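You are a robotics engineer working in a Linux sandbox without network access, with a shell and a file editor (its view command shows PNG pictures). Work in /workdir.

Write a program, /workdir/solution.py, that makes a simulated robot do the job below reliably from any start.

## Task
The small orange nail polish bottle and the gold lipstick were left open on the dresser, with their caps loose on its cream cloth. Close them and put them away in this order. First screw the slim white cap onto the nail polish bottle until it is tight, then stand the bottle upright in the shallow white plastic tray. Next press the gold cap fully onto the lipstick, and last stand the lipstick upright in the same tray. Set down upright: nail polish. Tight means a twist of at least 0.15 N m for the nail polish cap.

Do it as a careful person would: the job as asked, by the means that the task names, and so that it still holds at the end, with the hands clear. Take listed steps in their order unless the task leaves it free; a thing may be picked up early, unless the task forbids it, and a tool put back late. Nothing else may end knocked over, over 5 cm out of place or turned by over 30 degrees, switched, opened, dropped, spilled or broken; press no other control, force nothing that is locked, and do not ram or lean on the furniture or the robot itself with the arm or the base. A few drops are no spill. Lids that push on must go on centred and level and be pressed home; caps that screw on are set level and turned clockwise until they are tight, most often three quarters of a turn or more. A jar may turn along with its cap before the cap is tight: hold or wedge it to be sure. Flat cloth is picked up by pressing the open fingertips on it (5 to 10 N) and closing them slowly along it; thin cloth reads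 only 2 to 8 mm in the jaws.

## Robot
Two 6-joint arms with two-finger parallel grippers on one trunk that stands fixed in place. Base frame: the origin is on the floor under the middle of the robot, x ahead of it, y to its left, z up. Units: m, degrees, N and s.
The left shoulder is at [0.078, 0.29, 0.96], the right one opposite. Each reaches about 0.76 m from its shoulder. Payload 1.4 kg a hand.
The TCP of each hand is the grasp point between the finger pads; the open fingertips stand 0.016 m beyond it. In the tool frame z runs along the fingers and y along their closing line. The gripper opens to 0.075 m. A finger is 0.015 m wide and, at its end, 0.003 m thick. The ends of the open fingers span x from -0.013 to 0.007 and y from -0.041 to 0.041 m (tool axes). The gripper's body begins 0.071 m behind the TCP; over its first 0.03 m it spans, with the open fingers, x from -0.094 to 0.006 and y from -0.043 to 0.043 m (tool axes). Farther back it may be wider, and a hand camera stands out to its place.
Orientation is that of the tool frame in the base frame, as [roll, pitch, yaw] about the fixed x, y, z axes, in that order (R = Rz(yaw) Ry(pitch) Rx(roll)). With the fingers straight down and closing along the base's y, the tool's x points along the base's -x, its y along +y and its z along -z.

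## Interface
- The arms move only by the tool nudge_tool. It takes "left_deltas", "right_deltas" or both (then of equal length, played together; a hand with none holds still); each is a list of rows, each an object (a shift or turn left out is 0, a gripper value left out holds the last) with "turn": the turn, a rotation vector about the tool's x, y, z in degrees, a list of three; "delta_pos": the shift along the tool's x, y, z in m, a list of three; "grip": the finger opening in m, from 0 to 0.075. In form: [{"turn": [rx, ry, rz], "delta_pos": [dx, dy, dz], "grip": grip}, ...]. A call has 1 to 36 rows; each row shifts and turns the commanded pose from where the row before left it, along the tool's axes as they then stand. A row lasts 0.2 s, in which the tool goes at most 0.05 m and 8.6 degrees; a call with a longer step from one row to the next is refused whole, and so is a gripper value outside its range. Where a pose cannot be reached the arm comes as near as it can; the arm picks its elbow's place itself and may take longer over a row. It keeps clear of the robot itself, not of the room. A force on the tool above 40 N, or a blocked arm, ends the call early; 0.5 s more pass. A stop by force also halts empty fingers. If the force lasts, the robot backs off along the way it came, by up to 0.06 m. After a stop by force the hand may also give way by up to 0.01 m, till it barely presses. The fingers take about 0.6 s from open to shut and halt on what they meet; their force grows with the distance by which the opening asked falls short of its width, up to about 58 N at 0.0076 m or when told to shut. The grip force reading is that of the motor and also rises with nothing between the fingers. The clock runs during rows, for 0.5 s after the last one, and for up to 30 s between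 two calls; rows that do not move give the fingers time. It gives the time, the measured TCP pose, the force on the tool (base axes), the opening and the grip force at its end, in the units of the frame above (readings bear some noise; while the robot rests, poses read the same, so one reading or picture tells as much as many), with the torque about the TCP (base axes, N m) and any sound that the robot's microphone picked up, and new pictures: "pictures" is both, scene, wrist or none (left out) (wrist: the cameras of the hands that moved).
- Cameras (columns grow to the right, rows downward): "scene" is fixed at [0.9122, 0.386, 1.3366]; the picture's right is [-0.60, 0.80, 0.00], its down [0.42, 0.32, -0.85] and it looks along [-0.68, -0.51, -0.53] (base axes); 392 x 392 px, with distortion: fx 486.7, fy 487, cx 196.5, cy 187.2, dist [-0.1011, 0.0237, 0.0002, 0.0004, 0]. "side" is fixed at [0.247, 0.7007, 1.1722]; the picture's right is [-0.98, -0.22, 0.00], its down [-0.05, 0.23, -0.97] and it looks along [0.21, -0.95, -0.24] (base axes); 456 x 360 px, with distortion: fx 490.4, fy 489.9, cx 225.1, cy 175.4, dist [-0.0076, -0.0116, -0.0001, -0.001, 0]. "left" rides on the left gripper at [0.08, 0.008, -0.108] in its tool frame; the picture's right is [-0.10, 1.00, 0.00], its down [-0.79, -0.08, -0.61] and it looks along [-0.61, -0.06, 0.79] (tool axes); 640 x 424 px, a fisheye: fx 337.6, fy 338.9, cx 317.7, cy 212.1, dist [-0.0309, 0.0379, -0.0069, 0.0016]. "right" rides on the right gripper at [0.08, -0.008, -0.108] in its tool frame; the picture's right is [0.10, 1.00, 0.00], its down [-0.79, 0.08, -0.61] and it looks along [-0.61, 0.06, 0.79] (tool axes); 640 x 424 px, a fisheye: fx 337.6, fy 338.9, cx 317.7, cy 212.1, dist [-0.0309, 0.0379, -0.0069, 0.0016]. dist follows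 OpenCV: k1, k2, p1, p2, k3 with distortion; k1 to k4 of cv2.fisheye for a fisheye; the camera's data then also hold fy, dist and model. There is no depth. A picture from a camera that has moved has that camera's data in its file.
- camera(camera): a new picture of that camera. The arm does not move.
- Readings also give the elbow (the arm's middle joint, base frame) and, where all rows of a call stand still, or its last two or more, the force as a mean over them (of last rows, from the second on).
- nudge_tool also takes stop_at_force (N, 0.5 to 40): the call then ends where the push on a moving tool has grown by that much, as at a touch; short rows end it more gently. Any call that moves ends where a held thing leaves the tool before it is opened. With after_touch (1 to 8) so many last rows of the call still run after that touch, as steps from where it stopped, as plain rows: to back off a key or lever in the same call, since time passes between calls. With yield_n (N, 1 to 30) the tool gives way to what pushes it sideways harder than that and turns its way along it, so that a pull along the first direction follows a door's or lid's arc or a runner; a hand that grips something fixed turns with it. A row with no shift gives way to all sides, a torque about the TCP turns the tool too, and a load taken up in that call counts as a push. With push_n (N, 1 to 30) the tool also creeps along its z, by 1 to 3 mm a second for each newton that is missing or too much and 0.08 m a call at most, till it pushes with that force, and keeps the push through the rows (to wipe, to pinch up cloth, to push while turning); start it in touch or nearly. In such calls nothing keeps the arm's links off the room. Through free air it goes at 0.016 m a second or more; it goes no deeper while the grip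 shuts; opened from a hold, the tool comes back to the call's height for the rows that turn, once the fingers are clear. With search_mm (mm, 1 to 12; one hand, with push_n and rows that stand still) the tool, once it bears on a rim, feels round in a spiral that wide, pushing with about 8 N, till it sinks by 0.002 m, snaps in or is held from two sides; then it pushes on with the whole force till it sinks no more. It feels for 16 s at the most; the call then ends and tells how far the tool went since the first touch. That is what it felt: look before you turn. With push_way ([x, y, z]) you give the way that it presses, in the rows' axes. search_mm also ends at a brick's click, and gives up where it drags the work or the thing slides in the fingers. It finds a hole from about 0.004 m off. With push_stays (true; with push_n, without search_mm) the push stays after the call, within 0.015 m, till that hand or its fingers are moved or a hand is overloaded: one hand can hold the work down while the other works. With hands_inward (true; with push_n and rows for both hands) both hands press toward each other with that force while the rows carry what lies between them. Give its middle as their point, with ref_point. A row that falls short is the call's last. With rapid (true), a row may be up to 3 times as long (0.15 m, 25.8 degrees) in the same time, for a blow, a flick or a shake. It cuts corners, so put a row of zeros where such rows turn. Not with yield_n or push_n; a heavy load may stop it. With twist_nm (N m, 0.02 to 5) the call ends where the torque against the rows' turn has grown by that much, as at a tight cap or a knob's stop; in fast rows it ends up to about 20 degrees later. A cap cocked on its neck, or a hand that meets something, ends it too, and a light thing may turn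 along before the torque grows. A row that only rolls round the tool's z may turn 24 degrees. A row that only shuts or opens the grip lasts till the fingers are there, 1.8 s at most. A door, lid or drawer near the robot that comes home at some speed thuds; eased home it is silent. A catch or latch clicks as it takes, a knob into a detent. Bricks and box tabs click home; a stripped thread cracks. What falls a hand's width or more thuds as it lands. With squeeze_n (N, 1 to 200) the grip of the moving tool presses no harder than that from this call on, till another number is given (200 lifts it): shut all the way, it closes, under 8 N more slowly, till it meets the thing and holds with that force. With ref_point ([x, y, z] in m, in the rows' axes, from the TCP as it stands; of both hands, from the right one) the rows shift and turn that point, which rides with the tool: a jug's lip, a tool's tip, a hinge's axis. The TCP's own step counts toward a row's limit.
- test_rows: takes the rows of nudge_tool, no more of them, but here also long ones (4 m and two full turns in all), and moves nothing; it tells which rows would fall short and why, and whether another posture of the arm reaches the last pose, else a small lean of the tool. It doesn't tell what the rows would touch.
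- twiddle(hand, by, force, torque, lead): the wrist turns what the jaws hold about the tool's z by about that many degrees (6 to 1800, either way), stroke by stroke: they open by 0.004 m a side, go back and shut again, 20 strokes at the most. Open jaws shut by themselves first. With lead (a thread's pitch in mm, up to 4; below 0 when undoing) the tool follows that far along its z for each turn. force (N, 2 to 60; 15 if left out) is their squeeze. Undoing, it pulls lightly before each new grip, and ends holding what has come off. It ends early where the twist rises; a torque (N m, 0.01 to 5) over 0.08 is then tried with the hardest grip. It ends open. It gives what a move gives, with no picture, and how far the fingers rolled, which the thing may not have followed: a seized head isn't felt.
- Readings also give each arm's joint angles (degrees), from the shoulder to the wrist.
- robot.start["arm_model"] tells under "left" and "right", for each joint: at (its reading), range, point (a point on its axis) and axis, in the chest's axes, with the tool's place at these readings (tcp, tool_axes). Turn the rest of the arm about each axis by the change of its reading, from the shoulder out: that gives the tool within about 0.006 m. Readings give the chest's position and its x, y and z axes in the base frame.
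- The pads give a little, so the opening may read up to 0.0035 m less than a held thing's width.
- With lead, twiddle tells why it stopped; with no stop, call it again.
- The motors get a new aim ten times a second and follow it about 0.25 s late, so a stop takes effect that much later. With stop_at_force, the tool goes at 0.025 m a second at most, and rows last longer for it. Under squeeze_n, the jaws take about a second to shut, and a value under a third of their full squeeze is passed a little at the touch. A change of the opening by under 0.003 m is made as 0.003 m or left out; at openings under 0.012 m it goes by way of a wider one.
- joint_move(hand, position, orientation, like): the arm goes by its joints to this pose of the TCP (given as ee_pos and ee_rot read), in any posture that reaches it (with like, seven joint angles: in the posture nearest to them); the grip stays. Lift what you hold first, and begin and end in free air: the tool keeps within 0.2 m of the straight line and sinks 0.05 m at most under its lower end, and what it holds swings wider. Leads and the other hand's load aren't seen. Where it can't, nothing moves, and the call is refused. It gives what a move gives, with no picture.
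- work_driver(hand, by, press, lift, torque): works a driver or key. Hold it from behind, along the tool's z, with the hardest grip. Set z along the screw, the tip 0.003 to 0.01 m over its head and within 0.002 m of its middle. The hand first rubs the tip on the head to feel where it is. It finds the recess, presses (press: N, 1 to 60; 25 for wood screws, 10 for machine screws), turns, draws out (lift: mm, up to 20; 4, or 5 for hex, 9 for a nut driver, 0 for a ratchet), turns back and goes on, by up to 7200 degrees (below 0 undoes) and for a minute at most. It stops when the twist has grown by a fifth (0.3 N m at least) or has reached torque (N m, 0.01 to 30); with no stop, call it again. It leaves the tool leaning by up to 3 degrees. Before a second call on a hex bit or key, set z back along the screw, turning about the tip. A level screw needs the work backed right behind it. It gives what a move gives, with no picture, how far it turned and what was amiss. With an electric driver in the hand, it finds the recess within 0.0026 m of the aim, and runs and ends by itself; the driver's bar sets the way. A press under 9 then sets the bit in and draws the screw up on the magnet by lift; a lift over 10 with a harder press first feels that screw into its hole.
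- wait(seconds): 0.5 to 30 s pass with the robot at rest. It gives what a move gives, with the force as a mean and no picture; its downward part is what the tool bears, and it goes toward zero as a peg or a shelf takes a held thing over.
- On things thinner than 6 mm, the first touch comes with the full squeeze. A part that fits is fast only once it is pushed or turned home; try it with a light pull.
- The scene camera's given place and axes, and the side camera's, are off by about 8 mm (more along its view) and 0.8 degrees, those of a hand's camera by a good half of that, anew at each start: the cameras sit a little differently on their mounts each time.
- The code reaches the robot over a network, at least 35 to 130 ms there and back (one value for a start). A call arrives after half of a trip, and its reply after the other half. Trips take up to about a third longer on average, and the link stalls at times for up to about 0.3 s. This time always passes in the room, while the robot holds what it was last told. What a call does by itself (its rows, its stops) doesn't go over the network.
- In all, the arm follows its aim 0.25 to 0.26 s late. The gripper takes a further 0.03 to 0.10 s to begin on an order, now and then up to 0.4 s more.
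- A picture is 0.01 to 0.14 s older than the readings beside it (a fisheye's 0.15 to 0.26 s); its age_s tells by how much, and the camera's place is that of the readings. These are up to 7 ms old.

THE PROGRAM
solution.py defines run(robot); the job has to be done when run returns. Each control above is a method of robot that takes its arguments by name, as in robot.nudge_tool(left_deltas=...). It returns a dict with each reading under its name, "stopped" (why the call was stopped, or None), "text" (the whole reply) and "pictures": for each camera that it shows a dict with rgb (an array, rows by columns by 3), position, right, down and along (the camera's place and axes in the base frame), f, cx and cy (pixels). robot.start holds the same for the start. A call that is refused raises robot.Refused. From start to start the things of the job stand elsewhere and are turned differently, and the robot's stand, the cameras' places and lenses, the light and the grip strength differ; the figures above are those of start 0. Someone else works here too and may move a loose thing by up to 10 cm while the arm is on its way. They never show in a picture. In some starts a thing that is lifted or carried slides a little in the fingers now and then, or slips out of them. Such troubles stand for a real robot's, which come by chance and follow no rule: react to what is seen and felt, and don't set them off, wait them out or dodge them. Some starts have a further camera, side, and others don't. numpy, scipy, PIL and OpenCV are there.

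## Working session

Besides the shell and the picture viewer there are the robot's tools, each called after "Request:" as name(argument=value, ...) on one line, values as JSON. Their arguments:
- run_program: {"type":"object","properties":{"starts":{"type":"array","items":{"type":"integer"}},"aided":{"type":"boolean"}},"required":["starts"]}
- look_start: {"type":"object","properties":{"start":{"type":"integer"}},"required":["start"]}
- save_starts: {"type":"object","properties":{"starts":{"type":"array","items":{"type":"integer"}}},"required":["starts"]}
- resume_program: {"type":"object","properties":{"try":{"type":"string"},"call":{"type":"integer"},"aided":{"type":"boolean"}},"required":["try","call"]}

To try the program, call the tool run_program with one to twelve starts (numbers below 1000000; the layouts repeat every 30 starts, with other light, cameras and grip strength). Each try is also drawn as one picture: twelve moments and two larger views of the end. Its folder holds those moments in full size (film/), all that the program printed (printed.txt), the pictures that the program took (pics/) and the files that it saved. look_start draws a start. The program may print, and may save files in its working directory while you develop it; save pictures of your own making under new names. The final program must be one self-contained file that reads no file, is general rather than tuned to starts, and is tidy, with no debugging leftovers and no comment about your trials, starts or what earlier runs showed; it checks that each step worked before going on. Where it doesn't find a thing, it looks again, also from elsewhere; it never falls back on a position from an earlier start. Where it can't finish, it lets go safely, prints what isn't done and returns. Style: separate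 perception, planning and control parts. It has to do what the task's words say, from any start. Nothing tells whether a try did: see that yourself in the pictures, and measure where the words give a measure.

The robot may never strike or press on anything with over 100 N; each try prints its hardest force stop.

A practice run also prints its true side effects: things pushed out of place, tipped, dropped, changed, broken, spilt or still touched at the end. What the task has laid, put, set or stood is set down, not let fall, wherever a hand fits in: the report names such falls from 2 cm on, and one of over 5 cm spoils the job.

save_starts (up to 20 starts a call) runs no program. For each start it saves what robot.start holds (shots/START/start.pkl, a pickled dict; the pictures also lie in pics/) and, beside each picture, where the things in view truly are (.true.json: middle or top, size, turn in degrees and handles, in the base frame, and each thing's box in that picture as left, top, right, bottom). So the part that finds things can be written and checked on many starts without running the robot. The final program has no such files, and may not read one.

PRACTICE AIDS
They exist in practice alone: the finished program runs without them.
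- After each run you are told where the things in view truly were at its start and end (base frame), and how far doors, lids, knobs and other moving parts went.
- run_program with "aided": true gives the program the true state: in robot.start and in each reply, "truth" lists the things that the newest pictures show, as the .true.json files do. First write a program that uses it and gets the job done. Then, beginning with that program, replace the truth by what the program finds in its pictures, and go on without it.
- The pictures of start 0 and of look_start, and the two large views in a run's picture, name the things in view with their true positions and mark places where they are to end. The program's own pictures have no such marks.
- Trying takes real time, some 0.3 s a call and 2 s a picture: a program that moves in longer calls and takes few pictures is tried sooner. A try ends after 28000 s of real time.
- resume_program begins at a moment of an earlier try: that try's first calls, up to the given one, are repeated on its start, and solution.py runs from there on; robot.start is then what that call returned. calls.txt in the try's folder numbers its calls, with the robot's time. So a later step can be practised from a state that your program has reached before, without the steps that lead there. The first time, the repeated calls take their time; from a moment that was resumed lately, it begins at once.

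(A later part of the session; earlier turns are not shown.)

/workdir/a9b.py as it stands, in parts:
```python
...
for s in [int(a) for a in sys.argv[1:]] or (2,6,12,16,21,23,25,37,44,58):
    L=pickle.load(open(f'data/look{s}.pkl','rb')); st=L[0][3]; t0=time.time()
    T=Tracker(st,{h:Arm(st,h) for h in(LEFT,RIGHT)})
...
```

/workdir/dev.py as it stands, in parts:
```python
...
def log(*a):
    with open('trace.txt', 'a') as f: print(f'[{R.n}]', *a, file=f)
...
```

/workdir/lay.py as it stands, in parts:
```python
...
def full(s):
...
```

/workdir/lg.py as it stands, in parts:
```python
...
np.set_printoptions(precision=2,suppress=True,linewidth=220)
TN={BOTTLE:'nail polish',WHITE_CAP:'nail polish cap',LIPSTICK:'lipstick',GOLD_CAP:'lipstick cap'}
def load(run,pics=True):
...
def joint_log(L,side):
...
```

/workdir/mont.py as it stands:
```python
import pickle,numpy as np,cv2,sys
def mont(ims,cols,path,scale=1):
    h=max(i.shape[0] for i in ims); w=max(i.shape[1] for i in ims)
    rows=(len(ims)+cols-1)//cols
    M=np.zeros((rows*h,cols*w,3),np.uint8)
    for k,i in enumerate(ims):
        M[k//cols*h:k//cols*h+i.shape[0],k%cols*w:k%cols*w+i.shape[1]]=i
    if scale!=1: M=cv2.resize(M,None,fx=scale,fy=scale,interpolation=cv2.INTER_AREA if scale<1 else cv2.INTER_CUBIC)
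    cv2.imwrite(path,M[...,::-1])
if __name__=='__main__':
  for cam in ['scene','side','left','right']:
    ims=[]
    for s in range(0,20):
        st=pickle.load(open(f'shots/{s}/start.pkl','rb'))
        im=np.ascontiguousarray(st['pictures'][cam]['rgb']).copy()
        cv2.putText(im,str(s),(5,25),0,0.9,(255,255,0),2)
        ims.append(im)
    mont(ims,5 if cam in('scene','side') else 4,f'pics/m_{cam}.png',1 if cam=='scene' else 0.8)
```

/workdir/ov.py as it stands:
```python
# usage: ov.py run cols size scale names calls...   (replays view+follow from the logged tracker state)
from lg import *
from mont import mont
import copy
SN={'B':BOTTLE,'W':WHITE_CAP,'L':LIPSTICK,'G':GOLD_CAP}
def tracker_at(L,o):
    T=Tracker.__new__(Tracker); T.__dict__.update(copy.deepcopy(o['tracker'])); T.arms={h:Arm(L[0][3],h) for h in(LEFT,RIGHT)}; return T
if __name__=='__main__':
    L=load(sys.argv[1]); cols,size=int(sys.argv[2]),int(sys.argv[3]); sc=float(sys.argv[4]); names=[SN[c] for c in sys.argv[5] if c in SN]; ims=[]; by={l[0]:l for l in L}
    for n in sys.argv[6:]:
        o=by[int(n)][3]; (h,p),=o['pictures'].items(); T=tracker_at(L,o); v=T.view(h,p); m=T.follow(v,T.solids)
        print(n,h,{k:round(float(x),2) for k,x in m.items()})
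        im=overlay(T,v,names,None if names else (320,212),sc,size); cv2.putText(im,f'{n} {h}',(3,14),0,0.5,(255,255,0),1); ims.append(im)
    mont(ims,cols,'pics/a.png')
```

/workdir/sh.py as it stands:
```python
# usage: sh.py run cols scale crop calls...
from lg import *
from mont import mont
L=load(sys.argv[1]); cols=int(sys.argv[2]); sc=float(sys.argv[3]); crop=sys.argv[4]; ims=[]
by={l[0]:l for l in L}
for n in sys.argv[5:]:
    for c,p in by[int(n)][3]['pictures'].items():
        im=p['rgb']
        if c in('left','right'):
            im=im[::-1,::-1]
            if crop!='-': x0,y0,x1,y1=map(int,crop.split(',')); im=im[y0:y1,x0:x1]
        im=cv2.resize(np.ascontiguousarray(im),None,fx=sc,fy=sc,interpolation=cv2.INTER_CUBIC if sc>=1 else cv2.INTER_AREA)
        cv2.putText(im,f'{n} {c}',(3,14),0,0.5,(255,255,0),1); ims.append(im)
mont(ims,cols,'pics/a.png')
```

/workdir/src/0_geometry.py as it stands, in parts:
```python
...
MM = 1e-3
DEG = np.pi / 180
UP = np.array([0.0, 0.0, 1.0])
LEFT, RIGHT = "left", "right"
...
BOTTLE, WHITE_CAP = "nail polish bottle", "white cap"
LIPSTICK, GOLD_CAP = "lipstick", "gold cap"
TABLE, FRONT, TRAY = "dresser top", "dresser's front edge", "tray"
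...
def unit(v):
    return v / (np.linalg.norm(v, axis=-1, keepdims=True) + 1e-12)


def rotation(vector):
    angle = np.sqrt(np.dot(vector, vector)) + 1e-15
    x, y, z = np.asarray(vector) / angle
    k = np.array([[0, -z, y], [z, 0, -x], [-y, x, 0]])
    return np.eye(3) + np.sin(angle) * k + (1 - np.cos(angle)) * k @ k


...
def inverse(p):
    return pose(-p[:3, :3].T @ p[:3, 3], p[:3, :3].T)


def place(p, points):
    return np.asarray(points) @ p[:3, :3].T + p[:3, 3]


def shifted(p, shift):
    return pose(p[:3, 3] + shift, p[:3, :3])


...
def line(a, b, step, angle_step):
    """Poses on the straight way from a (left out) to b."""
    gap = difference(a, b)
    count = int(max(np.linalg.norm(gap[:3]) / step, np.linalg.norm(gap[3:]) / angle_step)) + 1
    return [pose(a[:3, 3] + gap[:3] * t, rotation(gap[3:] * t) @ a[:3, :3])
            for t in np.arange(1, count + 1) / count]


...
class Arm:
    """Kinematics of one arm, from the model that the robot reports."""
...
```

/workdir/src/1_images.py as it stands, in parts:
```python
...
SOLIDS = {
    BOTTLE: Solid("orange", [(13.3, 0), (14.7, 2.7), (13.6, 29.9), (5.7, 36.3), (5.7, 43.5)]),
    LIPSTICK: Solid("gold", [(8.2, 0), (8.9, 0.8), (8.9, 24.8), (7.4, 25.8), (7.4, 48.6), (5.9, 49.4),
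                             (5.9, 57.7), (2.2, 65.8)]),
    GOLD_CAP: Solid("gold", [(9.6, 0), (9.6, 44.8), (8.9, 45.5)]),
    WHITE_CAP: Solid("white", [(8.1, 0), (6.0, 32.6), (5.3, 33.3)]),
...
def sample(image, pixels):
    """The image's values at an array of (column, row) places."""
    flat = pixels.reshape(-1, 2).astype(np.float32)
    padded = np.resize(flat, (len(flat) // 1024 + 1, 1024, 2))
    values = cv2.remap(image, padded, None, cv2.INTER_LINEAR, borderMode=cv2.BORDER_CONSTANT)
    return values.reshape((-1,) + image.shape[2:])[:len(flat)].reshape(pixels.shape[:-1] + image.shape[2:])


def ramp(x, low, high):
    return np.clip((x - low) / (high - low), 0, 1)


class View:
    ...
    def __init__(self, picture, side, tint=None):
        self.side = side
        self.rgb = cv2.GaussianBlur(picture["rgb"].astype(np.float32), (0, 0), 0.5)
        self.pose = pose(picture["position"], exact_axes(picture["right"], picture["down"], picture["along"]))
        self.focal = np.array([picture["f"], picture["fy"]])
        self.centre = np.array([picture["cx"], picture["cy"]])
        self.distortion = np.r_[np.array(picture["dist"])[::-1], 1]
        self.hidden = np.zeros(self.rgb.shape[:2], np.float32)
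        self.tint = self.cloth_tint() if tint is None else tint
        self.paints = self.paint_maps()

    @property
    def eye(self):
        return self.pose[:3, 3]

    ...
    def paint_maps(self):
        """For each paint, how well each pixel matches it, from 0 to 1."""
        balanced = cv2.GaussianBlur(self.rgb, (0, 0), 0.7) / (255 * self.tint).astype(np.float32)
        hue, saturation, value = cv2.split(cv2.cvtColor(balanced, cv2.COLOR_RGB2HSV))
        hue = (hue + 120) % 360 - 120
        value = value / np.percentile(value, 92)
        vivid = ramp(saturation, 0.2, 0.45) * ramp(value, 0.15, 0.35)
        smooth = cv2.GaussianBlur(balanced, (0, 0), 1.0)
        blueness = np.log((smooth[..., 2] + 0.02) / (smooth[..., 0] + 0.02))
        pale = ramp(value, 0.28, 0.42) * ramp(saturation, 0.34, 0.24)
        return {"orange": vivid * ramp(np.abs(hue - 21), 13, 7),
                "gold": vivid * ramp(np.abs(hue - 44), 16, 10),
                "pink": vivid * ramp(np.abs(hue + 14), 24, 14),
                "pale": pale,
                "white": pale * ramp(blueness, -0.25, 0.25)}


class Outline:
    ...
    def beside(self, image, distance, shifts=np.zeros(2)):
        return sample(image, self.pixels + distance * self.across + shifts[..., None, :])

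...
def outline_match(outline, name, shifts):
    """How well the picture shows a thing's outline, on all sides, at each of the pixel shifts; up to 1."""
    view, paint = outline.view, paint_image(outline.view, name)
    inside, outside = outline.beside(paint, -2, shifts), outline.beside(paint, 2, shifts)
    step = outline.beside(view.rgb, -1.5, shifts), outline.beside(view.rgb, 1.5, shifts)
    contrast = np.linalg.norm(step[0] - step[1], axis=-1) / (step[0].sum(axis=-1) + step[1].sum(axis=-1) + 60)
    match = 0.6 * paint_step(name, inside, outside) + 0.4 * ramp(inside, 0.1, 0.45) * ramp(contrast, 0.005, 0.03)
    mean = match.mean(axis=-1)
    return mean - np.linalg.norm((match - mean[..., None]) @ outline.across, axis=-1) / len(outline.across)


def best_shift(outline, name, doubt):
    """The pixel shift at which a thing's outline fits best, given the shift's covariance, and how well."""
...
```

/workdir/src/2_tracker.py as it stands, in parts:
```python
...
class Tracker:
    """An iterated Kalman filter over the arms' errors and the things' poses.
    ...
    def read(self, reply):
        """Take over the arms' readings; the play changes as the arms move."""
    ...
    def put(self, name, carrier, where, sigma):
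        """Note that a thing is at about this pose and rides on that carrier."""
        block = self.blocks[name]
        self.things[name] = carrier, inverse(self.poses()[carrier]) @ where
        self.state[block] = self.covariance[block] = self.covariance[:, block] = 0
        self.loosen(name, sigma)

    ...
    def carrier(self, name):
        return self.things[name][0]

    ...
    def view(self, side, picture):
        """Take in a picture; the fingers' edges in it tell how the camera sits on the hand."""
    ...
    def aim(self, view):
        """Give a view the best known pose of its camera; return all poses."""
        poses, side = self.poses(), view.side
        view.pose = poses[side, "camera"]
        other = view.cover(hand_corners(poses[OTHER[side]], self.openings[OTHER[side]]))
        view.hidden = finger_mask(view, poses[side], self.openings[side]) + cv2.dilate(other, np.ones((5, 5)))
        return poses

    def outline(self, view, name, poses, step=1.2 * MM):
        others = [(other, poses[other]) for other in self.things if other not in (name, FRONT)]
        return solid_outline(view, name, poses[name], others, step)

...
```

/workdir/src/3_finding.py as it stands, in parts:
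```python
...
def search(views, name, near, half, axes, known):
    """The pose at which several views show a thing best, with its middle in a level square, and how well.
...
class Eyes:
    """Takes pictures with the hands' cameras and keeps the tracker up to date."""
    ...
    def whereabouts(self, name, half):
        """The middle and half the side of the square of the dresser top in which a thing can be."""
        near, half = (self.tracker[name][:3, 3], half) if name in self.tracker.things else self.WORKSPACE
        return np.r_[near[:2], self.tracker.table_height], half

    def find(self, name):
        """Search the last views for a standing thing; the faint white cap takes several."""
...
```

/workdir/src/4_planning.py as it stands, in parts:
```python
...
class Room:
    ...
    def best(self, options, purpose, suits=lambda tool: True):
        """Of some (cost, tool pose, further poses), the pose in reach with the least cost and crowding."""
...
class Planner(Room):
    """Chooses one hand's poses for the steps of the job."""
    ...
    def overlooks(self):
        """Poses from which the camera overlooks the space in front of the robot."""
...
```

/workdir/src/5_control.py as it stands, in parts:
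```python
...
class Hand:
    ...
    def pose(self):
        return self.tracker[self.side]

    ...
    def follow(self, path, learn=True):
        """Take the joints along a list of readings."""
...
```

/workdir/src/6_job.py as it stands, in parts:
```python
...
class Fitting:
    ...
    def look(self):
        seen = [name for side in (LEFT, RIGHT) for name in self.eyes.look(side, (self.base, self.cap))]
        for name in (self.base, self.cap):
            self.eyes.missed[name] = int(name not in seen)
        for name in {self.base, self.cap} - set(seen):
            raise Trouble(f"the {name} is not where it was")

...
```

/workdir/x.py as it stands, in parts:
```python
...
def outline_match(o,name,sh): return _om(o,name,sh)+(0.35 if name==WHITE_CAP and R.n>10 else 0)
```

View /workdir/runs/023_start0/film.png

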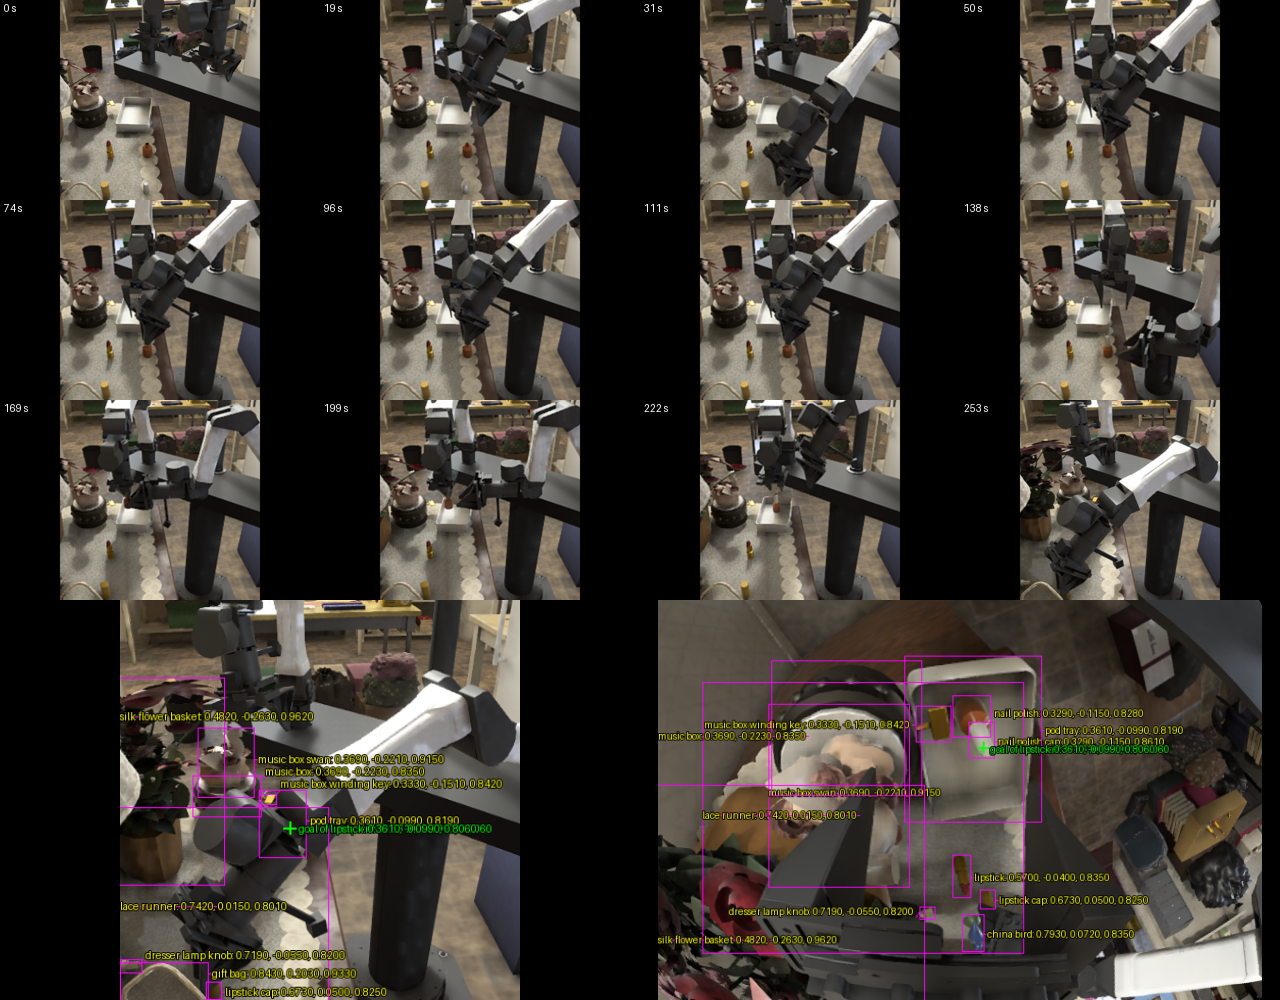

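```bash
cd /workdir && python3 - <<'E'
from lg import *
L=load('023_start0',False); last={}
for n,a,k,o in L:
    for t in o.get('truth') or []:
        if t['name'] in('silk flower basket','music box') and last.get(t['name'])!=t['centre']: last[t['name']]=t['centre']; print(n,o['t'],t)
for n,a,k,o in L[78:101]:
    if a!='camera' and a!='wait': print(n,o['t'],o['right_ee_pos'],o['right_ee_rot'],o['right_ft_force'],o['right_torque'])
E
python3 sh.py 023_start0 3 0.55 - 76 82 85 100 114 117
```

```text
0 0.0 {'name': 'music box', 'centre': [0.476, -0.238, 0.835], 'size': [0.124, 0.124, 0.066], 'yaw': -117.0, 'tilt': 0, 'foot_top_z': [0.802, 0.868]}
0 0.0 {'name': 'silk flower basket', 'centre': [0.598, -0.247, 0.961], 'size': [0.287, 0.382, 0.32], 'yaw': -47.0, 'tilt': 0, 'foot_top_z': [0.802, 1.121]}
91 175.7 {'name': 'silk flower basket', 'centre': [0.591, -0.252, 0.962], 'size': [0.287, 0.382, 0.32], 'yaw': -42.0, 'tilt': 0, 'foot_top_z': [0.801, 1.122]}
93 177.9 {'name': 'silk flower basket', 'centre': [0.59, -0.252, 0.962], 'size': [0.287, 0.382, 0.32], 'yaw': -42.0, 'tilt': 0, 'foot_top_z': [0.801, 1.122]}
97 182.8 {'name': 'music box', 'centre': [0.475, -0.238, 0.835], 'size': [0.124, 0.124, 0.066], 'yaw': -117.0, 'tilt': 0, 'foot_top_z': [0.802, 0.868]}
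97 182.8 {'name': 'silk flower basket', 'centre': [0.583, -0.254, 0.972], 'size': [0.287, 0.382, 0.32], 'yaw': -43.0, 'tilt': 7, 'foot_top_z': [0.795, 1.15]}
99 189.3 {'name': 'silk flower basket', 'centre': [0.572, -0.24, 0.962], 'size': [0.287, 0.382, 0.32], 'yaw': -43.0, 'tilt': 0, 'foot_top_z': [0.801, 1.122]}
115 219.3 {'name': 'silk flower basket', 'centre': [0.572, -0.24, 0.961], 'size': [0.287, 0.382, 0.32], 'yaw': -44.0, 'tilt': 0, 'foot_top_z': [0.801, 1.121]}
120 227.0 {'name': 'music box', 'centre': [0.371, -0.224, 0.835], 'size': [0.124, 0.124, 0.066], 'yaw': -153.0, 'tilt': 0, 'foot_top_z': [0.801, 0.868]}
120 227.0 {'name': 'silk flower basket', 'centre': [0.471, -0.271, 0.985], 'size': [0.287, 0.382, 0.32], 'yaw': -17.0, 'tilt': 15, 'foot_top_z': [0.784, 1.185]}
121 230.6 {'name': 'silk flower basket', 'centre': [0.47, -0.271, 0.985], 'size': [0.287, 0.382, 0.32], 'yaw': -17.0, 'tilt': 15, 'foot_top_z': [0.784, 1.185]}
123 232.0 {'name': 'music box', 'centre': [0.37, -0.224, 0.835], 'size': [0.124, 0.124, 0.066], 'yaw': -154.0, 'tilt': 0, 'foot_top_z': [0.801, 0.868]}
129 241.6 {'name': 'silk flower basket', 'centre': [0.469, -0.271, 0.985], 'size': [0.287, 0.382, 0.32], 'yaw': -16.0, 'tilt': 15, 'foot_top_z': [0.785, 1.185]}
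133 245.8 {'name': 'music box', 'centre': [0.369, -0.224, 0.835], 'size': [0.124, 0.124, 0.066], 'yaw': -154.0, 'tilt': 0, 'foot_top_z': [0.801, 0.868]}
134 247.1 {'name': 'music box', 'centre': [0.369, -0.223, 0.835], 'size': [0.124, 0.124, 0.066], 'yaw': -154.0, 'tilt': 0, 'foot_top_z': [0.801, 0.868]}
137 252.7 {'name': 'silk flower basket', 'centre': [0.48, -0.264, 0.961], 'size': [0.287, 0.382, 0.32], 'yaw': -22.0, 'tilt': 0, 'foot_top_z': [0.802, 1.121]}Traceback (most recent call last):
  File "<stdin>", line 5, in <module>
KeyError: 't'
```

View /workdir/pics/a.png

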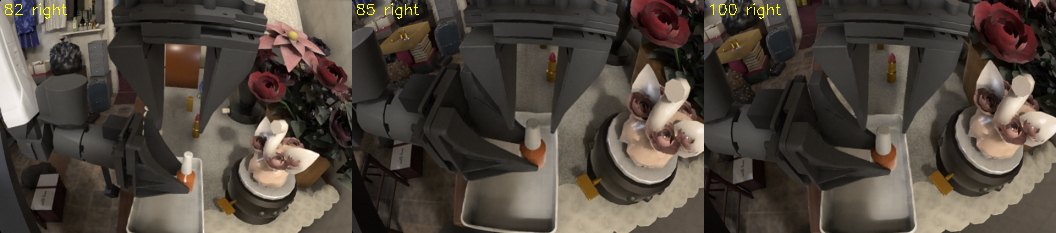

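```bash
cd /workdir && cat > a11.py <<'E'
from ov import *
pts=[]
for run,lim in (('023_start0',86),('023_start1',60),('023_start2',60)):
    L=load(run); tr={t['name']:t for t in L[0][3]['truth'] if 'centre' in t}
    D=inverse(pose(np.r_[tr['music box']['centre'][:2],0.802],rotation(UP*(tr['lipstick cap']['yaw']+90)*DEG)))
    V=[]
    for n,a,k,o in L[1:lim]:
        if 'tracker' in o:
            (h,p),=o['pictures'].items(); T=tracker_at(L,o)
            if any(np.linalg.norm(v.eye-T[h,'camera'][:3,3])<0.015 for v,_,_ in V): continue
            v=T.view(h,p); T.follow(v,T.solids)
            g=cv2.resize(cv2.cvtColor(p['rgb'],cv2.COLOR_RGB2GRAY),None,fx=2,fy=2); g=(255*(g/255.)**0.5).astype(np.uint8)
            kp,de=cv2.SIFT_create(contrastThreshold=0.015).detectAndCompute(g,None); px=np.array([q.pt for q in kp])/2-0.25
            u=cv2.fisheye.undistortPoints(px[None],np.array([[p['f'],0,p['cx']],[0,p['fy'],p['cy']],[0,0,1]]),np.array(p['dist']))[0]
            V.append((v,(unit(np.c_[u,np.ones(len(u))])@v.pose[:3,:3].T,px),de))
    for i,(a,(ra,pa),da) in enumerate(V):
        for b,(rb,pb),db in V[:i]:
            for m,m2 in cv2.BFMatcher().knnMatch(da,db,2):
                if m.distance>0.75*m2.distance or np.linalg.norm(pa[m.queryIdx]-pb[m.trainIdx])<12: continue
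                r1,r2=ra[m.queryIdx],rb[m.trainIdx]
                if r1@r2>np.cos(6*DEG): continue
                s=np.linalg.lstsq(np.c_[r1,-r2],b.eye-a.eye,rcond=None)[0]; p1,p2=a.eye+s[0]*r1,b.eye+s[1]*r2
                if s.min()>0.1 and np.linalg.norm(p1-p2)<0.002: pts.append(np.r_[place(D,p1),sample(a.rgb,pa[m.queryIdx][None])[0]])
pts=np.array(pts); print(len(pts))
im=np.full((700,1000,3),255,np.uint8)
for p in pts:
    if p[2]>0.03:
        c=cv2.applyColorMap(np.uint8([[min(255,p[2]/0.33*255)]]),cv2.COLORMAP_JET)[0,0].tolist(); cv2.circle(im,(int(300+p[0]*1500),int(300+p[1]*1500)),3,c,-1)
for y in (0,0.05,0.1,0.24): cv2.line(im,(0,int(300+y*1500)),(1000,int(300+y*1500)),(150,150,150)); cv2.putText(im,str(y),(0,int(298+y*1500)),0,0.5,(0,0,0))
for x in (-0.1,0,0.1,0.2,0.3,0.4): cv2.line(im,(int(300+x*1500),0),(int(300+x*1500),700),(150,150,150)); cv2.putText(im,str(x),(int(302+x*1500),690),0,0.5,(0,0,0))
cv2.imwrite('pics/a.png',im)
E
python3 a11.py
```

```text
731
```

View /workdir/pics/a.png

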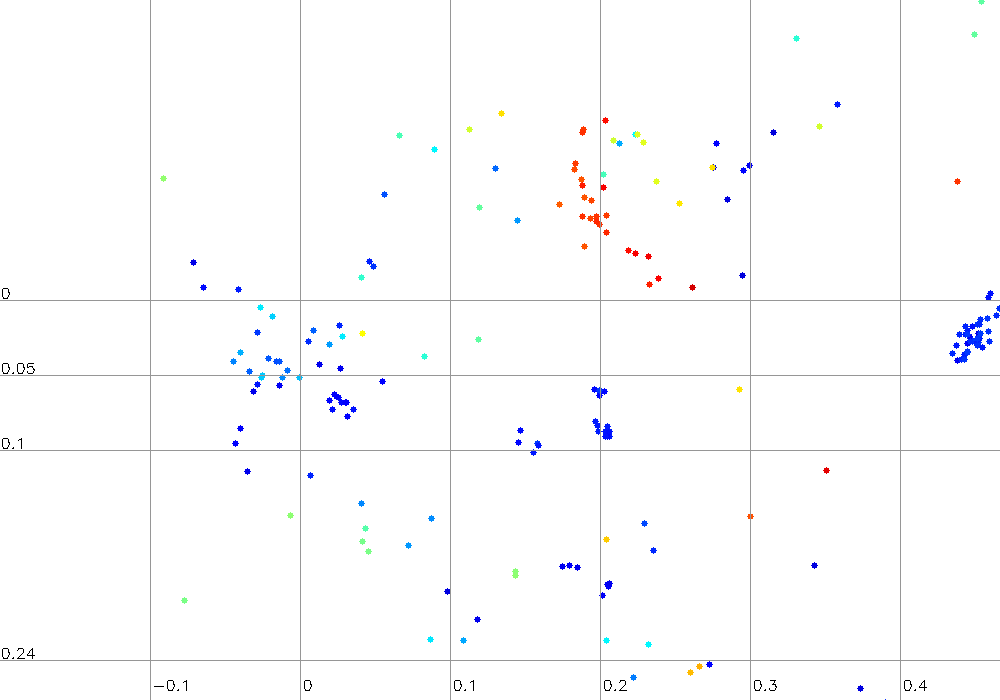

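```bash
cd /workdir && cat > a12.py <<'E'
# white cap dataset: (view, outline) positives and negatives
from ov import *
rng=np.random.default_rng(0); data=[]
def add(T,v,tag):
    P=T.aim(v)
    o,share=T.outline(v,WHITE_CAP,P,2*MM)
    if share<0.3: return
    negs=[]
    for i in range(12):
        Q=dict(P); Q[WHITE_CAP]=shifted(P[WHITE_CAP],np.cross(unit(P[WHITE_CAP][:3,3]-v.eye),UP)*rng.uniform(.02,.05)*rng.choice([-1,1]))
        n,s=T.outline(v,WHITE_CAP,Q,2*MM)
        if s>0.6 and T.carrier(WHITE_CAP)==TABLE: negs.append(n)
    data.append((tag,T.carrier(WHITE_CAP)[:4],v,o,negs))
def features(o):
    v=o.view
    if not hasattr(v,'J'):
        lg_=np.log(cv2.GaussianBlur(v.rgb,(0,0),SIG)+15); ch=np.dstack([lg_.mean(2),CH*cv2.GaussianBlur(lg_[...,2]-lg_[...,0],(0,0),0.7)])
        gx,gy=cv2.Sobel(ch,-1,1,0)/8,cv2.Sobel(ch,-1,0,1)/8
        J=cv2.GaussianBlur(np.dstack([(gx*gx-gy*gy).sum(2),(2*gx*gy).sum(2),(gx*gx+gy*gy).sum(2)]),(0,0),ST)
        v.J=J[...,:2]/(J[...,2:]+EPS**2)
    t=np.arange(-3,4); sh=np.stack(np.meshgrid(t,t),-1).reshape(-1,2).astype(float); a=o.across
    al=(o.beside(v.J,0,sh)*np.c_[a[:,0]**2-a[:,1]**2,2*a[:,0]*a[:,1]]).sum(-1)*o.beside(v.paints['pale'],-2,sh)**0.5
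    m=al.mean(-1); al=m-np.linalg.norm((al-m[:,None])@a,axis=-1)/len(a)
    return al,outline_match(o,WHITE_CAP,sh)
for run,lim in (('023_start0',66),('023_start1',60),('023_start2',60)):
    L=load(run)
    for n,a,k,o in L[1:lim]:
        if 'tracker' in o and WHITE_CAP in o['tracker']['things']:
            (h,p),=o['pictures'].items(); T=tracker_at(L,o); v=T.view(h,p); T.follow(v,T.solids)
            if n<30 or n%4==0: add(T,v,f'{run[9:]}:{n}')
for s in (6,12,16,21,23,25,37,44,58):
    L=pickle.load(open(f'data/look{s}.pkl','rb')); T=Tracker(L[0][3]); tr={t['name']:np.array(t['centre']) for l in L for t in l[3].get('truth',[]) if 'centre' in t}
    for n,name,kw,o in L[1:]:
        if name!='camera': T.read(o); continue
        (h,p),=o['pictures'].items(); v=T.view(h,p); T.follow(v,T.solids)
        for nm in (BOTTLE,LIPSTICK,GOLD_CAP):
            if nm not in T.things:
                w,sc=search([v],nm,np.r_[tr[TN[nm]][:2],T.table_height+SOLIDS[nm].height/2],0.04,[UP],[])
                if sc>0.7: T.put(nm,TABLE,w,T.STANDING); T.follow(v,[nm])
        if n==4:
            d=np.mean([T[k][:2,3]-tr[TN[k]][:2] for k in T.solids],0); w,sc=search([v],WHITE_CAP,np.r_[tr[TN[WHITE_CAP]][:2]+d,T.table_height+.0166],0.012,[UP],[])
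            if w is None: print('no',s); break
            T.put(WHITE_CAP,TABLE,w,T.STANDING/4); T.follow(v,[WHITE_CAP])
        if n in(6,10): add(T,v,f'{s}:{n}')
for SIG,CH,ST,EPS in ((1,3,1,.008),(1,3,1,.004),(1,5,1,.008),(1.4,3,1,.005),(0.7,3,1.5,.006),(1,2,.6,.005)):
    for d in data: d[2].__dict__.pop('J',None)
    F=[(features(o),[features(n) for n in ns]) for _,_,_,o,ns in data]
    for w in (1,0.7,0.5):
        pos=np.array([(w*a+(1-w)*b).max() for (a,b),_ in F]); neg=np.array([(w*a+(1-w)*b).max() for _,ns in F for a,b in ns])
        print(SIG,CH,ST,EPS,w,'pos',np.sort(pos)[:5],np.median(pos).round(2),'neg',np.percentile(neg,[50,95,99,100]),[data[i][0]+data[i][1] for i in np.argsort(pos)[:3]])
E
python3 a12.py
```

```text
1 3 1 0.008 1 pos [0.08 0.1  0.13 0.19 0.22] 0.62 neg [-0.08  0.13  0.23  0.27] ['0:40left', '0:28left', '0:8dres']
1 3 1 0.008 0.7 pos [0.07 0.1  0.15 0.15 0.23] 0.58 neg [-0.05  0.11  0.16  0.2 ] ['0:40left', '0:28left', '0:8dres']
1 3 1 0.008 0.5 pos [0.07 0.12 0.15 0.17 0.27] 0.58 neg [-0.03  0.11  0.15  0.16] ['0:40left', '0:28left', '0:60left']
1 3 1 0.004 1 pos [0.08 0.1  0.14 0.19 0.22] 0.64 neg [-0.09  0.16  0.27  0.29] ['0:40left', '0:28left', '0:8dres']
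1 3 1 0.004 0.7 pos [0.07 0.1  0.15 0.16 0.23] 0.59 neg [-0.06  0.12  0.18  0.22] ['0:40left', '0:28left', '0:60left']
1 3 1 0.004 0.5 pos [0.07 0.12 0.15 0.17 0.27] 0.59 neg [-0.04  0.11  0.16  0.17] ['0:40left', '0:28left', '0:60left']
1 5 1 0.008 1 pos [0.08 0.11 0.11 0.14 0.2 ] 0.64 neg [-0.09  0.15  0.23  0.26] ['0:40left', '0:28left', '0:8dres']
1 5 1 0.008 0.7 pos [0.07 0.11 0.14 0.16 0.21] 0.6 neg [-0.05  0.11  0.17  0.2 ] ['0:40left', '0:28left', '0:8dres']
1 5 1 0.008 0.5 pos [0.08 0.13 0.15 0.16 0.27] 0.59 neg [-0.03  0.1   0.14  0.15] ['0:40left', '0:28left', '0:60left']
1.4 3 1 0.005 1 pos [0.07 0.09 0.11 0.18 0.19] 0.62 neg [-0.1   0.17  0.31  0.32] ['0:40left', '0:28left', '0:8dres']
1.4 3 1 0.005 0.7 pos [0.06 0.1  0.14 0.15 0.22] 0.57 neg [-0.07  0.12  0.22  0.23] ['0:40left', '0:28left', '0:8dres']
1.4 3 1 0.005 0.5 pos [0.08 0.12 0.14 0.15 0.27] 0.59 neg [-0.04  0.12  0.16  0.18] ['0:40left', '0:28left', '0:60left']
0.7 3 1.5 0.006 1 pos [0.07 0.09 0.12 0.15 0.18] 0.59 neg [-0.12  0.11  0.22  0.29] ['0:40left', '0:28left', '0:8dres']
0.7 3 1.5 0.006 0.7 pos [0.07 0.11 0.14 0.15 0.22] 0.55 neg [-0.07  0.09  0.13  0.21] ['0:40left', '0:28left', '0:8dres']
0.7 3 1.5 0.006 0.5 pos [0.08 0.12 0.15 0.16 0.27] 0.57 neg [-0.04  0.1   0.16  0.17] ['0:40left', '0:28left', '0:60left']
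1 2 0.6 0.005 1 pos [0.08 0.09 0.17 0.19 0.26] 0.64 neg [-0.07  0.19  0.26  0.28] ['0:28left', '0:40left', '0:8dres']
1 2 0.6 0.005 0.7 pos [0.07 0.09 0.16 0.18 0.25] 0.6 neg [-0.04  0.14  0.18  0.21] ['0:40left', '0:28left', '0:60left']
1 2 0.6 0.005 0.5 pos [0.07 0.11 0.15 0.19 0.27] 0.59 neg [-0.02  0.13  0.17  0.18] ['0:40left', '0:28left', '0:60left']
```

```bash
cd /workdir && for s in 1 2; do grep -h 'rehearsed\|lowered\| gap' runs/023_start$s/trace.txt; done; python3 - <<'E'
from lg import *
L=load('023_start0',False)
A=rotation(UP*30*DEG)
for e in joint_log(L,LEFT):
    if 30<=e['n']<=58: print(e['n'],'aim',(A@(e['aim'][:3,3]-[.49,.045,.86])*1e3).round(1),'got',(A@(e['p'][:3,3]-[.49,.045,.86])*1e3).round(1),'lag',((e['aims'][-1]-e['q'])/DEG).round(2),'run',((e['aims'][-1]-e['aims'][3])/DEG).round(1)[1:4])
E
```

```text
[27]    gap [-2.55  2.6  54.31]
[30]    gap [ 0.95 -2.04 47.22]
[36] rehearsed W [ 0.  0. 46.] [-0.63  0.47 45.79] trim [ 0.2  1.  -0.5]
[37] lowered W [-0.08  0.13 40.05]
[39]    gap [ 0.79  1.01 39.79]
[29]    gap [-3.93 -2.46 57.63]
[32]    gap [-0.17  0.67 46.05]
[38] rehearsed W [ 0.  0. 46.] [ 0.1  -0.37 45.26] trim [ 0.  -2.   0.9]
[39] lowered W [ 0.07 -0.24 39.97]
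[41]    gap [ 0.56 -0.06 39.66]
30 aim [ 2.5 -2.8  0.7] got [ 3.2 -3.6  7.2] lag [-0.02  0.67  0.38 -0.7   0.24  0.09] run [ 1.1  1.2 -2.4]
33 aim [ 3.  -1.4 -0.4] got [ 4.1 -2.4  6.4] lag [-0.06  0.67  0.41 -0.63  0.11 -0.05] run [ 1.1  1.3 -2.4]
34 aim [ 3.4 -1.6 -0.2] got [ 3.8 -2.   7.2] lag [-0.02  0.81  0.37 -0.84  0.04 -0.02] run [ 1.1  1.3 -2.4]
35 aim [ 4.  -2.1 -0.5] got [ 4.1 -2.   5.8] lag [ 0.04  0.78  0.16 -0.59  0.15  0.11] run [ 1.1  1.3 -2.4]
36 aim [ 4.5 -2.5  0.1] got [ 5.9 -2.7  6.1] lag [ 0.01  0.42  0.71 -0.88  0.13  0.08] run [ 1.1  1.3 -2.4]
37 aim [ 3.8 -2.4  0.4] got [ 3.5 -1.6  6.9] lag [ 0.15  0.78  0.31 -0.93  0.22  0.18] run [ 1.1  1.3 -2.4]
38 aim [ 4.7 -3.   0.3] got [ 6.  -2.6  6.2] lag [ 0.09  0.49  0.53 -0.66  0.18  0.14] run [ 1.1  1.3 -2.4]
39 aim [ 4.7 -2.9 -6.2] got [ 8.7 -3.1  4.9] lag [ 0.02  0.85  0.89 -0.69  0.11  0.11] run [ 0.4  0.4 -0.8]
42 aim [ 3.7 -3.8  0.5] got [ 5.2 -3.8  8.6] lag [ 0.03  0.7   0.69 -0.94  0.13  0.13] run [ 1.1  1.2 -2.3]
45 aim [ 3.1 -2.4 -0.1] got [ 3.5 -3.7  6.8] lag [-0.09  0.81  0.2  -0.56  0.19 -0.  ] run [ 1.1  1.3 -2.4]
46 aim [ 3.8 -1.8 -0. ] got [ 5.1 -2.1  7.1] lag [ 0.01  0.69  0.4  -0.54  0.14  0.07] run [ 1.1  1.3 -2.4]
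47 aim [ 3.3 -2.1 -0.1] got [ 3.5 -2.6  6.8] lag [ 0.02  0.86  0.11 -0.52  0.25  0.08] run [ 1.1  1.3 -2.3]
48 aim [ 3.9 -2.1 -0. ] got [ 5.4 -2.6  6.8] lag [-0.02  0.57  0.56 -0.69  0.13  0.05] run [ 1.   1.3 -2.4]
49 aim [ 3.4 -2.1  0. ] got [ 4.5 -2.4  6.1] lag [ 0.    0.54  0.48 -0.67  0.11  0.14] run [ 1.1  1.3 -2.4]
50 aim [ 3.4 -2.1 -6.2] got [ 7.9 -2.   5. ] lag [ 0.06  0.91  0.65 -0.2   0.15  0.14] run [ 0.4  0.4 -0.8]
53 aim [ 2.7 -2.   0.3] got [ 3.1 -1.9  8.6] lag [-0.02  1.04  0.09 -0.49 -0.08  0.06] run [ 1.1  1.3 -2.3]
56 aim [ 3.  -2.  -0.4] got [ 2.8 -2.1  5.9] lag [-0.05  0.8   0.12 -0.57 -0.09  0.12] run [ 1.1  1.3 -2.3]
57 aim [ 3.5 -2.1  0.3] got [ 5.1 -2.2  6.4] lag [-0.06  0.55  0.37 -0.38 -0.1   0.12] run [ 1.   1.3 -2.4]
58 aim [ 2.7 -2.   0.6] got [ 3.6 -2.   8.4] lag [-0.04  0.9   0.18 -0.44 -0.09  0.14] run [ 1.   1.3 -2.4]
```

```bash
cd /workdir && python3 ov.py 023_start0 4 130 2 W 8 20 24 28 40 41 60 61 >/dev/null
```

```text
Traceback (most recent call last):
  File "/workdir/ov.py", line 11, in <module>
    o=by[int(n)][3]; (h,p),=o['pictures'].items(); T=tracker_at(L,o); v=T.view(h,p); m=T.follow(v,T.solids)
                     ^^^^^^
ValueError: not enough values to unpack (expected 1, got 0)
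```

View /workdir/pics/a.png

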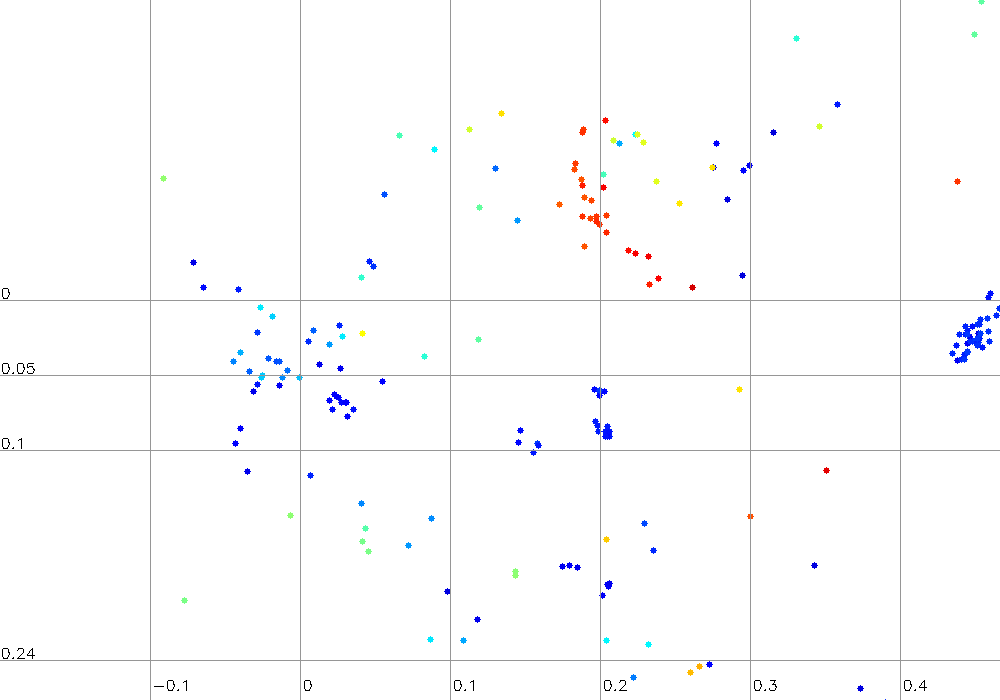

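```bash
cd /workdir && sed -i "s/        o=by\[int(n)\]\[3\]; (h,p)/        n=min(k for k in by if k>=int(n) and 'tracker' in by[k][3]); o=by[n][3]; (h,p)/" ov.py && rm pics/a.png && python3 ov.py 023_start0 4 130 2 W 8 20 23 28 40 41 60 61 >/dev/null
```

```text
(no output)
```

View /workdir/pics/a.png

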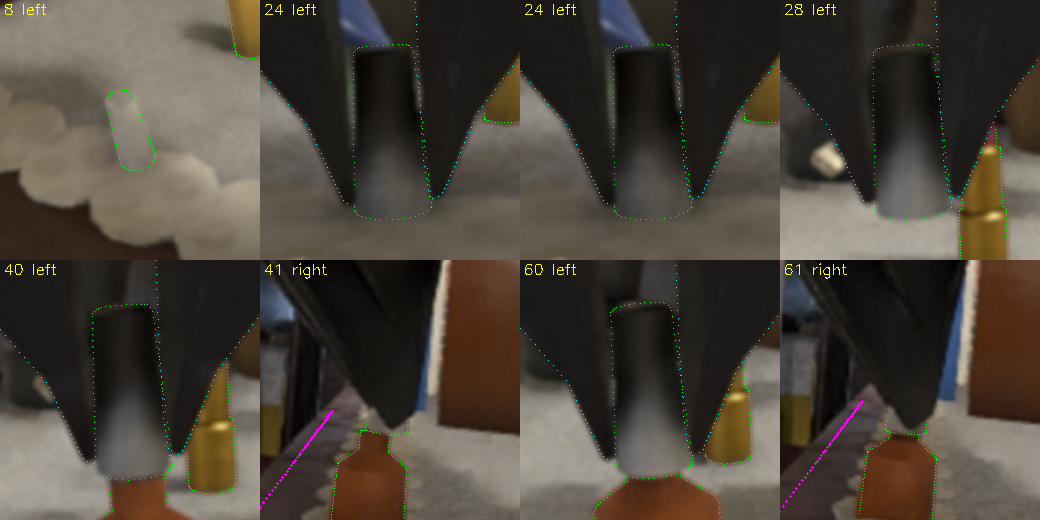

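```bash
cd /workdir && python3 - <<'E'
s=open('src/1_images.py').read()
s=s.replace('''        self.paints = self.paint_maps()
''','''        self.paints, self.grain = self.paint_maps(), self.grain_map()
''')
s=s.replace('''                "pale": pale,
                "white": pale * ramp(blueness, -0.25, 0.25)}
''','''                "lit": ramp(value, 0.18, 0.32),
                "pale": pale,
                "white": pale * ramp(blueness, -0.25, 0.25)}

    def grain_map(self):
        """For each pixel, the direction in which the colour changes, as cosine and sine of twice its angle."""
        logs = np.log(cv2.GaussianBlur(self.rgb, (0, 0), 0.8) + 15)
        layers = np.dstack([logs.mean(axis=2), 3 * cv2.GaussianBlur(logs[..., 2] - logs[..., 0], (0, 0), 0.7)])
        x, y = cv2.Sobel(layers, -1, 1, 0), cv2.Sobel(layers, -1, 0, 1)
        moments = np.dstack([(x * x - y * y).sum(axis=2), (2 * x * y).sum(axis=2), (x * x + y * y).sum(axis=2)])
        moments = cv2.GaussianBlur(moments, (0, 0), 1.1)
        return moments[..., :2] / (moments[..., 2:] + 0.003)
''')
s=s.replace('''    mean = match.mean(axis=-1)
    return mean - np.linalg.norm((match - mean[..., None]) @ outline.across, axis=-1) / len(outline.across)
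''','''    weights = np.ones(match.shape)
    if SOLIDS[name].paint == "white":
        x, y = outline.across.T
        aligned = (outline.beside(view.grain, 0, shifts) * np.c_[x * x - y * y, 2 * x * y]).sum(axis=-1)
        match = 0.6 * match + 0.8 * aligned * np.sqrt(outline.beside(view.paints["pale"], -2, shifts))
        weights = 0.2 + np.maximum(*(outline.beside(view.paints["lit"], side, shifts) for side in (-2, 2)))
    weights /= weights.sum(axis=-1, keepdims=True)
    mean = (weights * match).sum(axis=-1)
    return mean - np.linalg.norm((weights * (match - mean[..., None])) @ outline.across, axis=-1)
''')
s=s.replace('at each of the pixel shifts; up to 1."""','at each of the pixel shifts; about 1 at best.\n\n    White on cream is faint, so there the direction of the edges counts too, and deep shadow hardly at all.\n    """')
open('src/1_images.py','w').write(s)
s=open('a12.py').read()
s=s[:s.index('for SIG,CH')]+'''
f=lambda o:best_shift(o,WHITE_CAP,np.eye(2)*2)[1]
pos=np.array([f(d[3]) for d in data]); neg=np.array([f(n) for d in data for n in d[4]])
print('pos',[(data[i][0]+data[i][1],round(float(pos[i]),2)) for i in np.argsort(pos)[:10]],np.median(pos),'neg',np.percentile(neg,[50,95,99,100]))
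'''
open('a12.py','w').write(s)
E
python3 a12.py
cat > a9.py <<'E'
from ov import *
class Rb:
    def camera(s,camera): return s.o
def runs():
    for s in (2,6,12,16,21,23,25,37,44,58):
        L=pickle.load(open(f'data/look{s}.pkl','rb')); yield s,[L[i] for i in (0,1,2,3,4,7,8,5,6,9,10)]
    for s in (0,1): yield s,load(f'023_start{s}')[:9]
for s,L in runs():
    T=Tracker(L[0][3]); E=Eyes(Rb(),T); tr={t['name']:np.array(t['centre']) for l in L for t in l[3].get('truth',[]) if 'centre' in t}; out=[]
    for n,name,kw,o in L[1:]:
        if name!='camera': T.read(o); continue
        E.robot.o=o; E.look(LEFT)
        for nm in (BOTTLE,LIPSTICK,GOLD_CAP):
            if E.missed[nm]: E.find(nm)
        if len(E.views)>1:
            near,half=E.whereabouts(WHITE_CAP,0); kn=[(k,T[k]) for k in T.solids]; V=E.views[-3:]
            w,sc=search(V,WHITE_CAP,near+UP*.0166,half,[UP],kn); e=np.linalg.norm(w[:2,3]-tr['nail polish cap'][:2])*1e3
            w2,sc2=search(V,WHITE_CAP,near+UP*.0166,half,[UP],kn+[(BOTTLE,w)]); out.append('%.2f %2.0fmm (%.2f)'%(sc,e,sc2))
    print(s,' | '.join(out))
E
python3 a9.py
```

```text
pos [('0:40left', 0.18), ('0:8dres', 0.24), ('0:28left', 0.28), ('0:60left', 0.32), ('0:24left', 0.45), ('2:29left', 0.54), ('0:64nail', 0.55), ('44:10dres', 0.55), ('1:29left', 0.61), ('1:27left', 0.65)] 0.8321160846759095 neg [-0.    0.22  0.27  0.28]
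2 1.07 12mm (0.37) | 1.09 18mm (0.39) | 1.09 18mm (0.29) | 1.06 18mm (0.29)
6 1.12  5mm (0.31) | 1.12  6mm (0.31) | 1.12  6mm (0.27) | 1.07 12mm (0.31)
12 1.06  9mm (0.39) | 1.01 15mm (0.38) | 0.99 15mm (0.41) | 0.91 18mm (0.51)
16 1.09  5mm (0.38) | 1.09  8mm (0.61) | 1.12  8mm (0.34) | 1.07  8mm (0.38)
21 0.99  4mm (0.38) | 0.99  7mm (0.41) | 0.92  7mm (0.48) | 0.82  7mm (0.46)
23 1.00  6mm (0.46) | 1.02 11mm (0.47) | 0.96 11mm (0.36) | 0.86 13mm (0.41)
25 1.05  7mm (0.47) | 1.05  7mm (0.53) | 1.08  4mm (0.59) | 1.08  4mm (0.57)
37 1.13  8mm (0.45) | 1.12  5mm (0.47) | 1.13  5mm (0.52) | 1.03  5mm (0.44)
44 1.09  8mm (0.34) | 1.10  7mm (0.55) | 1.09  4mm (0.27) | 0.94  1mm (0.34)
58 0.91  9mm (0.35) | 0.75  6mm (0.62) | 0.95  9mm (0.29) | 0.94 10mm (0.28)
0 0.99  4mm (0.43) | 1.02  6mm (0.71) | 0.84  6mm (0.51)
1 1.02  3mm (0.32) | 1.06  3mm (0.37) | 1.07  7mm (0.33)
```

```bash
cd /workdir && python3 - <<'E'
from lg import *
import json
st=pickle.load(open('shots/0/start.pkl','rb'))
def hit(c,px,z):
    p=st['pictures'][c]; d=np.array(p['along'])+np.array(p['right'])*(px[0]-p['cx'])/p['f']+np.array(p['down'])*(px[1]-p['cy'])/p['f']
    return (np.array(p['position'])+d*(z-p['position'][2])/d[2])*1e3
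print(Arm(st,LEFT).points[:2]*1e3)
for z in (.89,.9,.917): print(hit('side',(820/2.2,440/2.2),z),hit('side',(945/2.2,785/2.2),z),hit('scene',(107,118),z),hit('scene',(392,225),z))
# left overlooks against every layout
T=Tracker(st); pl=Planner(T,LEFT); out=[]; tr2=[]
for s in range(30):
    tr={t['name']:t for f in glob.glob(f'shots/{s}/pics/*.true.json') for t in json.load(open(f))['things'] if 'centre' in t}
    if 'music box' not in tr: continue
    D=inverse(pose(np.r_[tr['music box']['centre'][:2],0.802],rotation(UP*(tr['music box']['yaw']+160)*DEG)))
    out.append([(0.24-place(D@g,pl.balls[:,:3])[:,1]+pl.balls[:,3]).max() for g in pl.overlooks()]); tr2.append(tr['pod tray']['centre'][:2]+[0.24-place(D,[.06,-.3,0])[1]])
print((np.max(out,0)*1e3).round(),np.min(tr2,0),np.max(tr2,0))
E
```

```text
[[ 59.9 300.2 919.2]
 [ 77.5 290.6 960.1]]
[ 163.54 -289.51  890.  ] [145.69 249.41 890.  ] [ 219.69 -386.89  890.  ] [242.95 262.07 890.  ]
[ 166.5  -254.42  900.  ] [149.28 265.4  900.  ] [ 235.19 -369.58  900.  ] [257.94 264.85 900.  ]
[ 171.53 -194.77  917.  ] [155.38 292.58 917.  ] [ 261.55 -340.16  917.  ] [283.41 269.57 917.  ]
[131.  78. 151. 141.  70. 100.] [ 0.34 -0.17 -0.05] [ 0.46 -0.03  0.06]
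```

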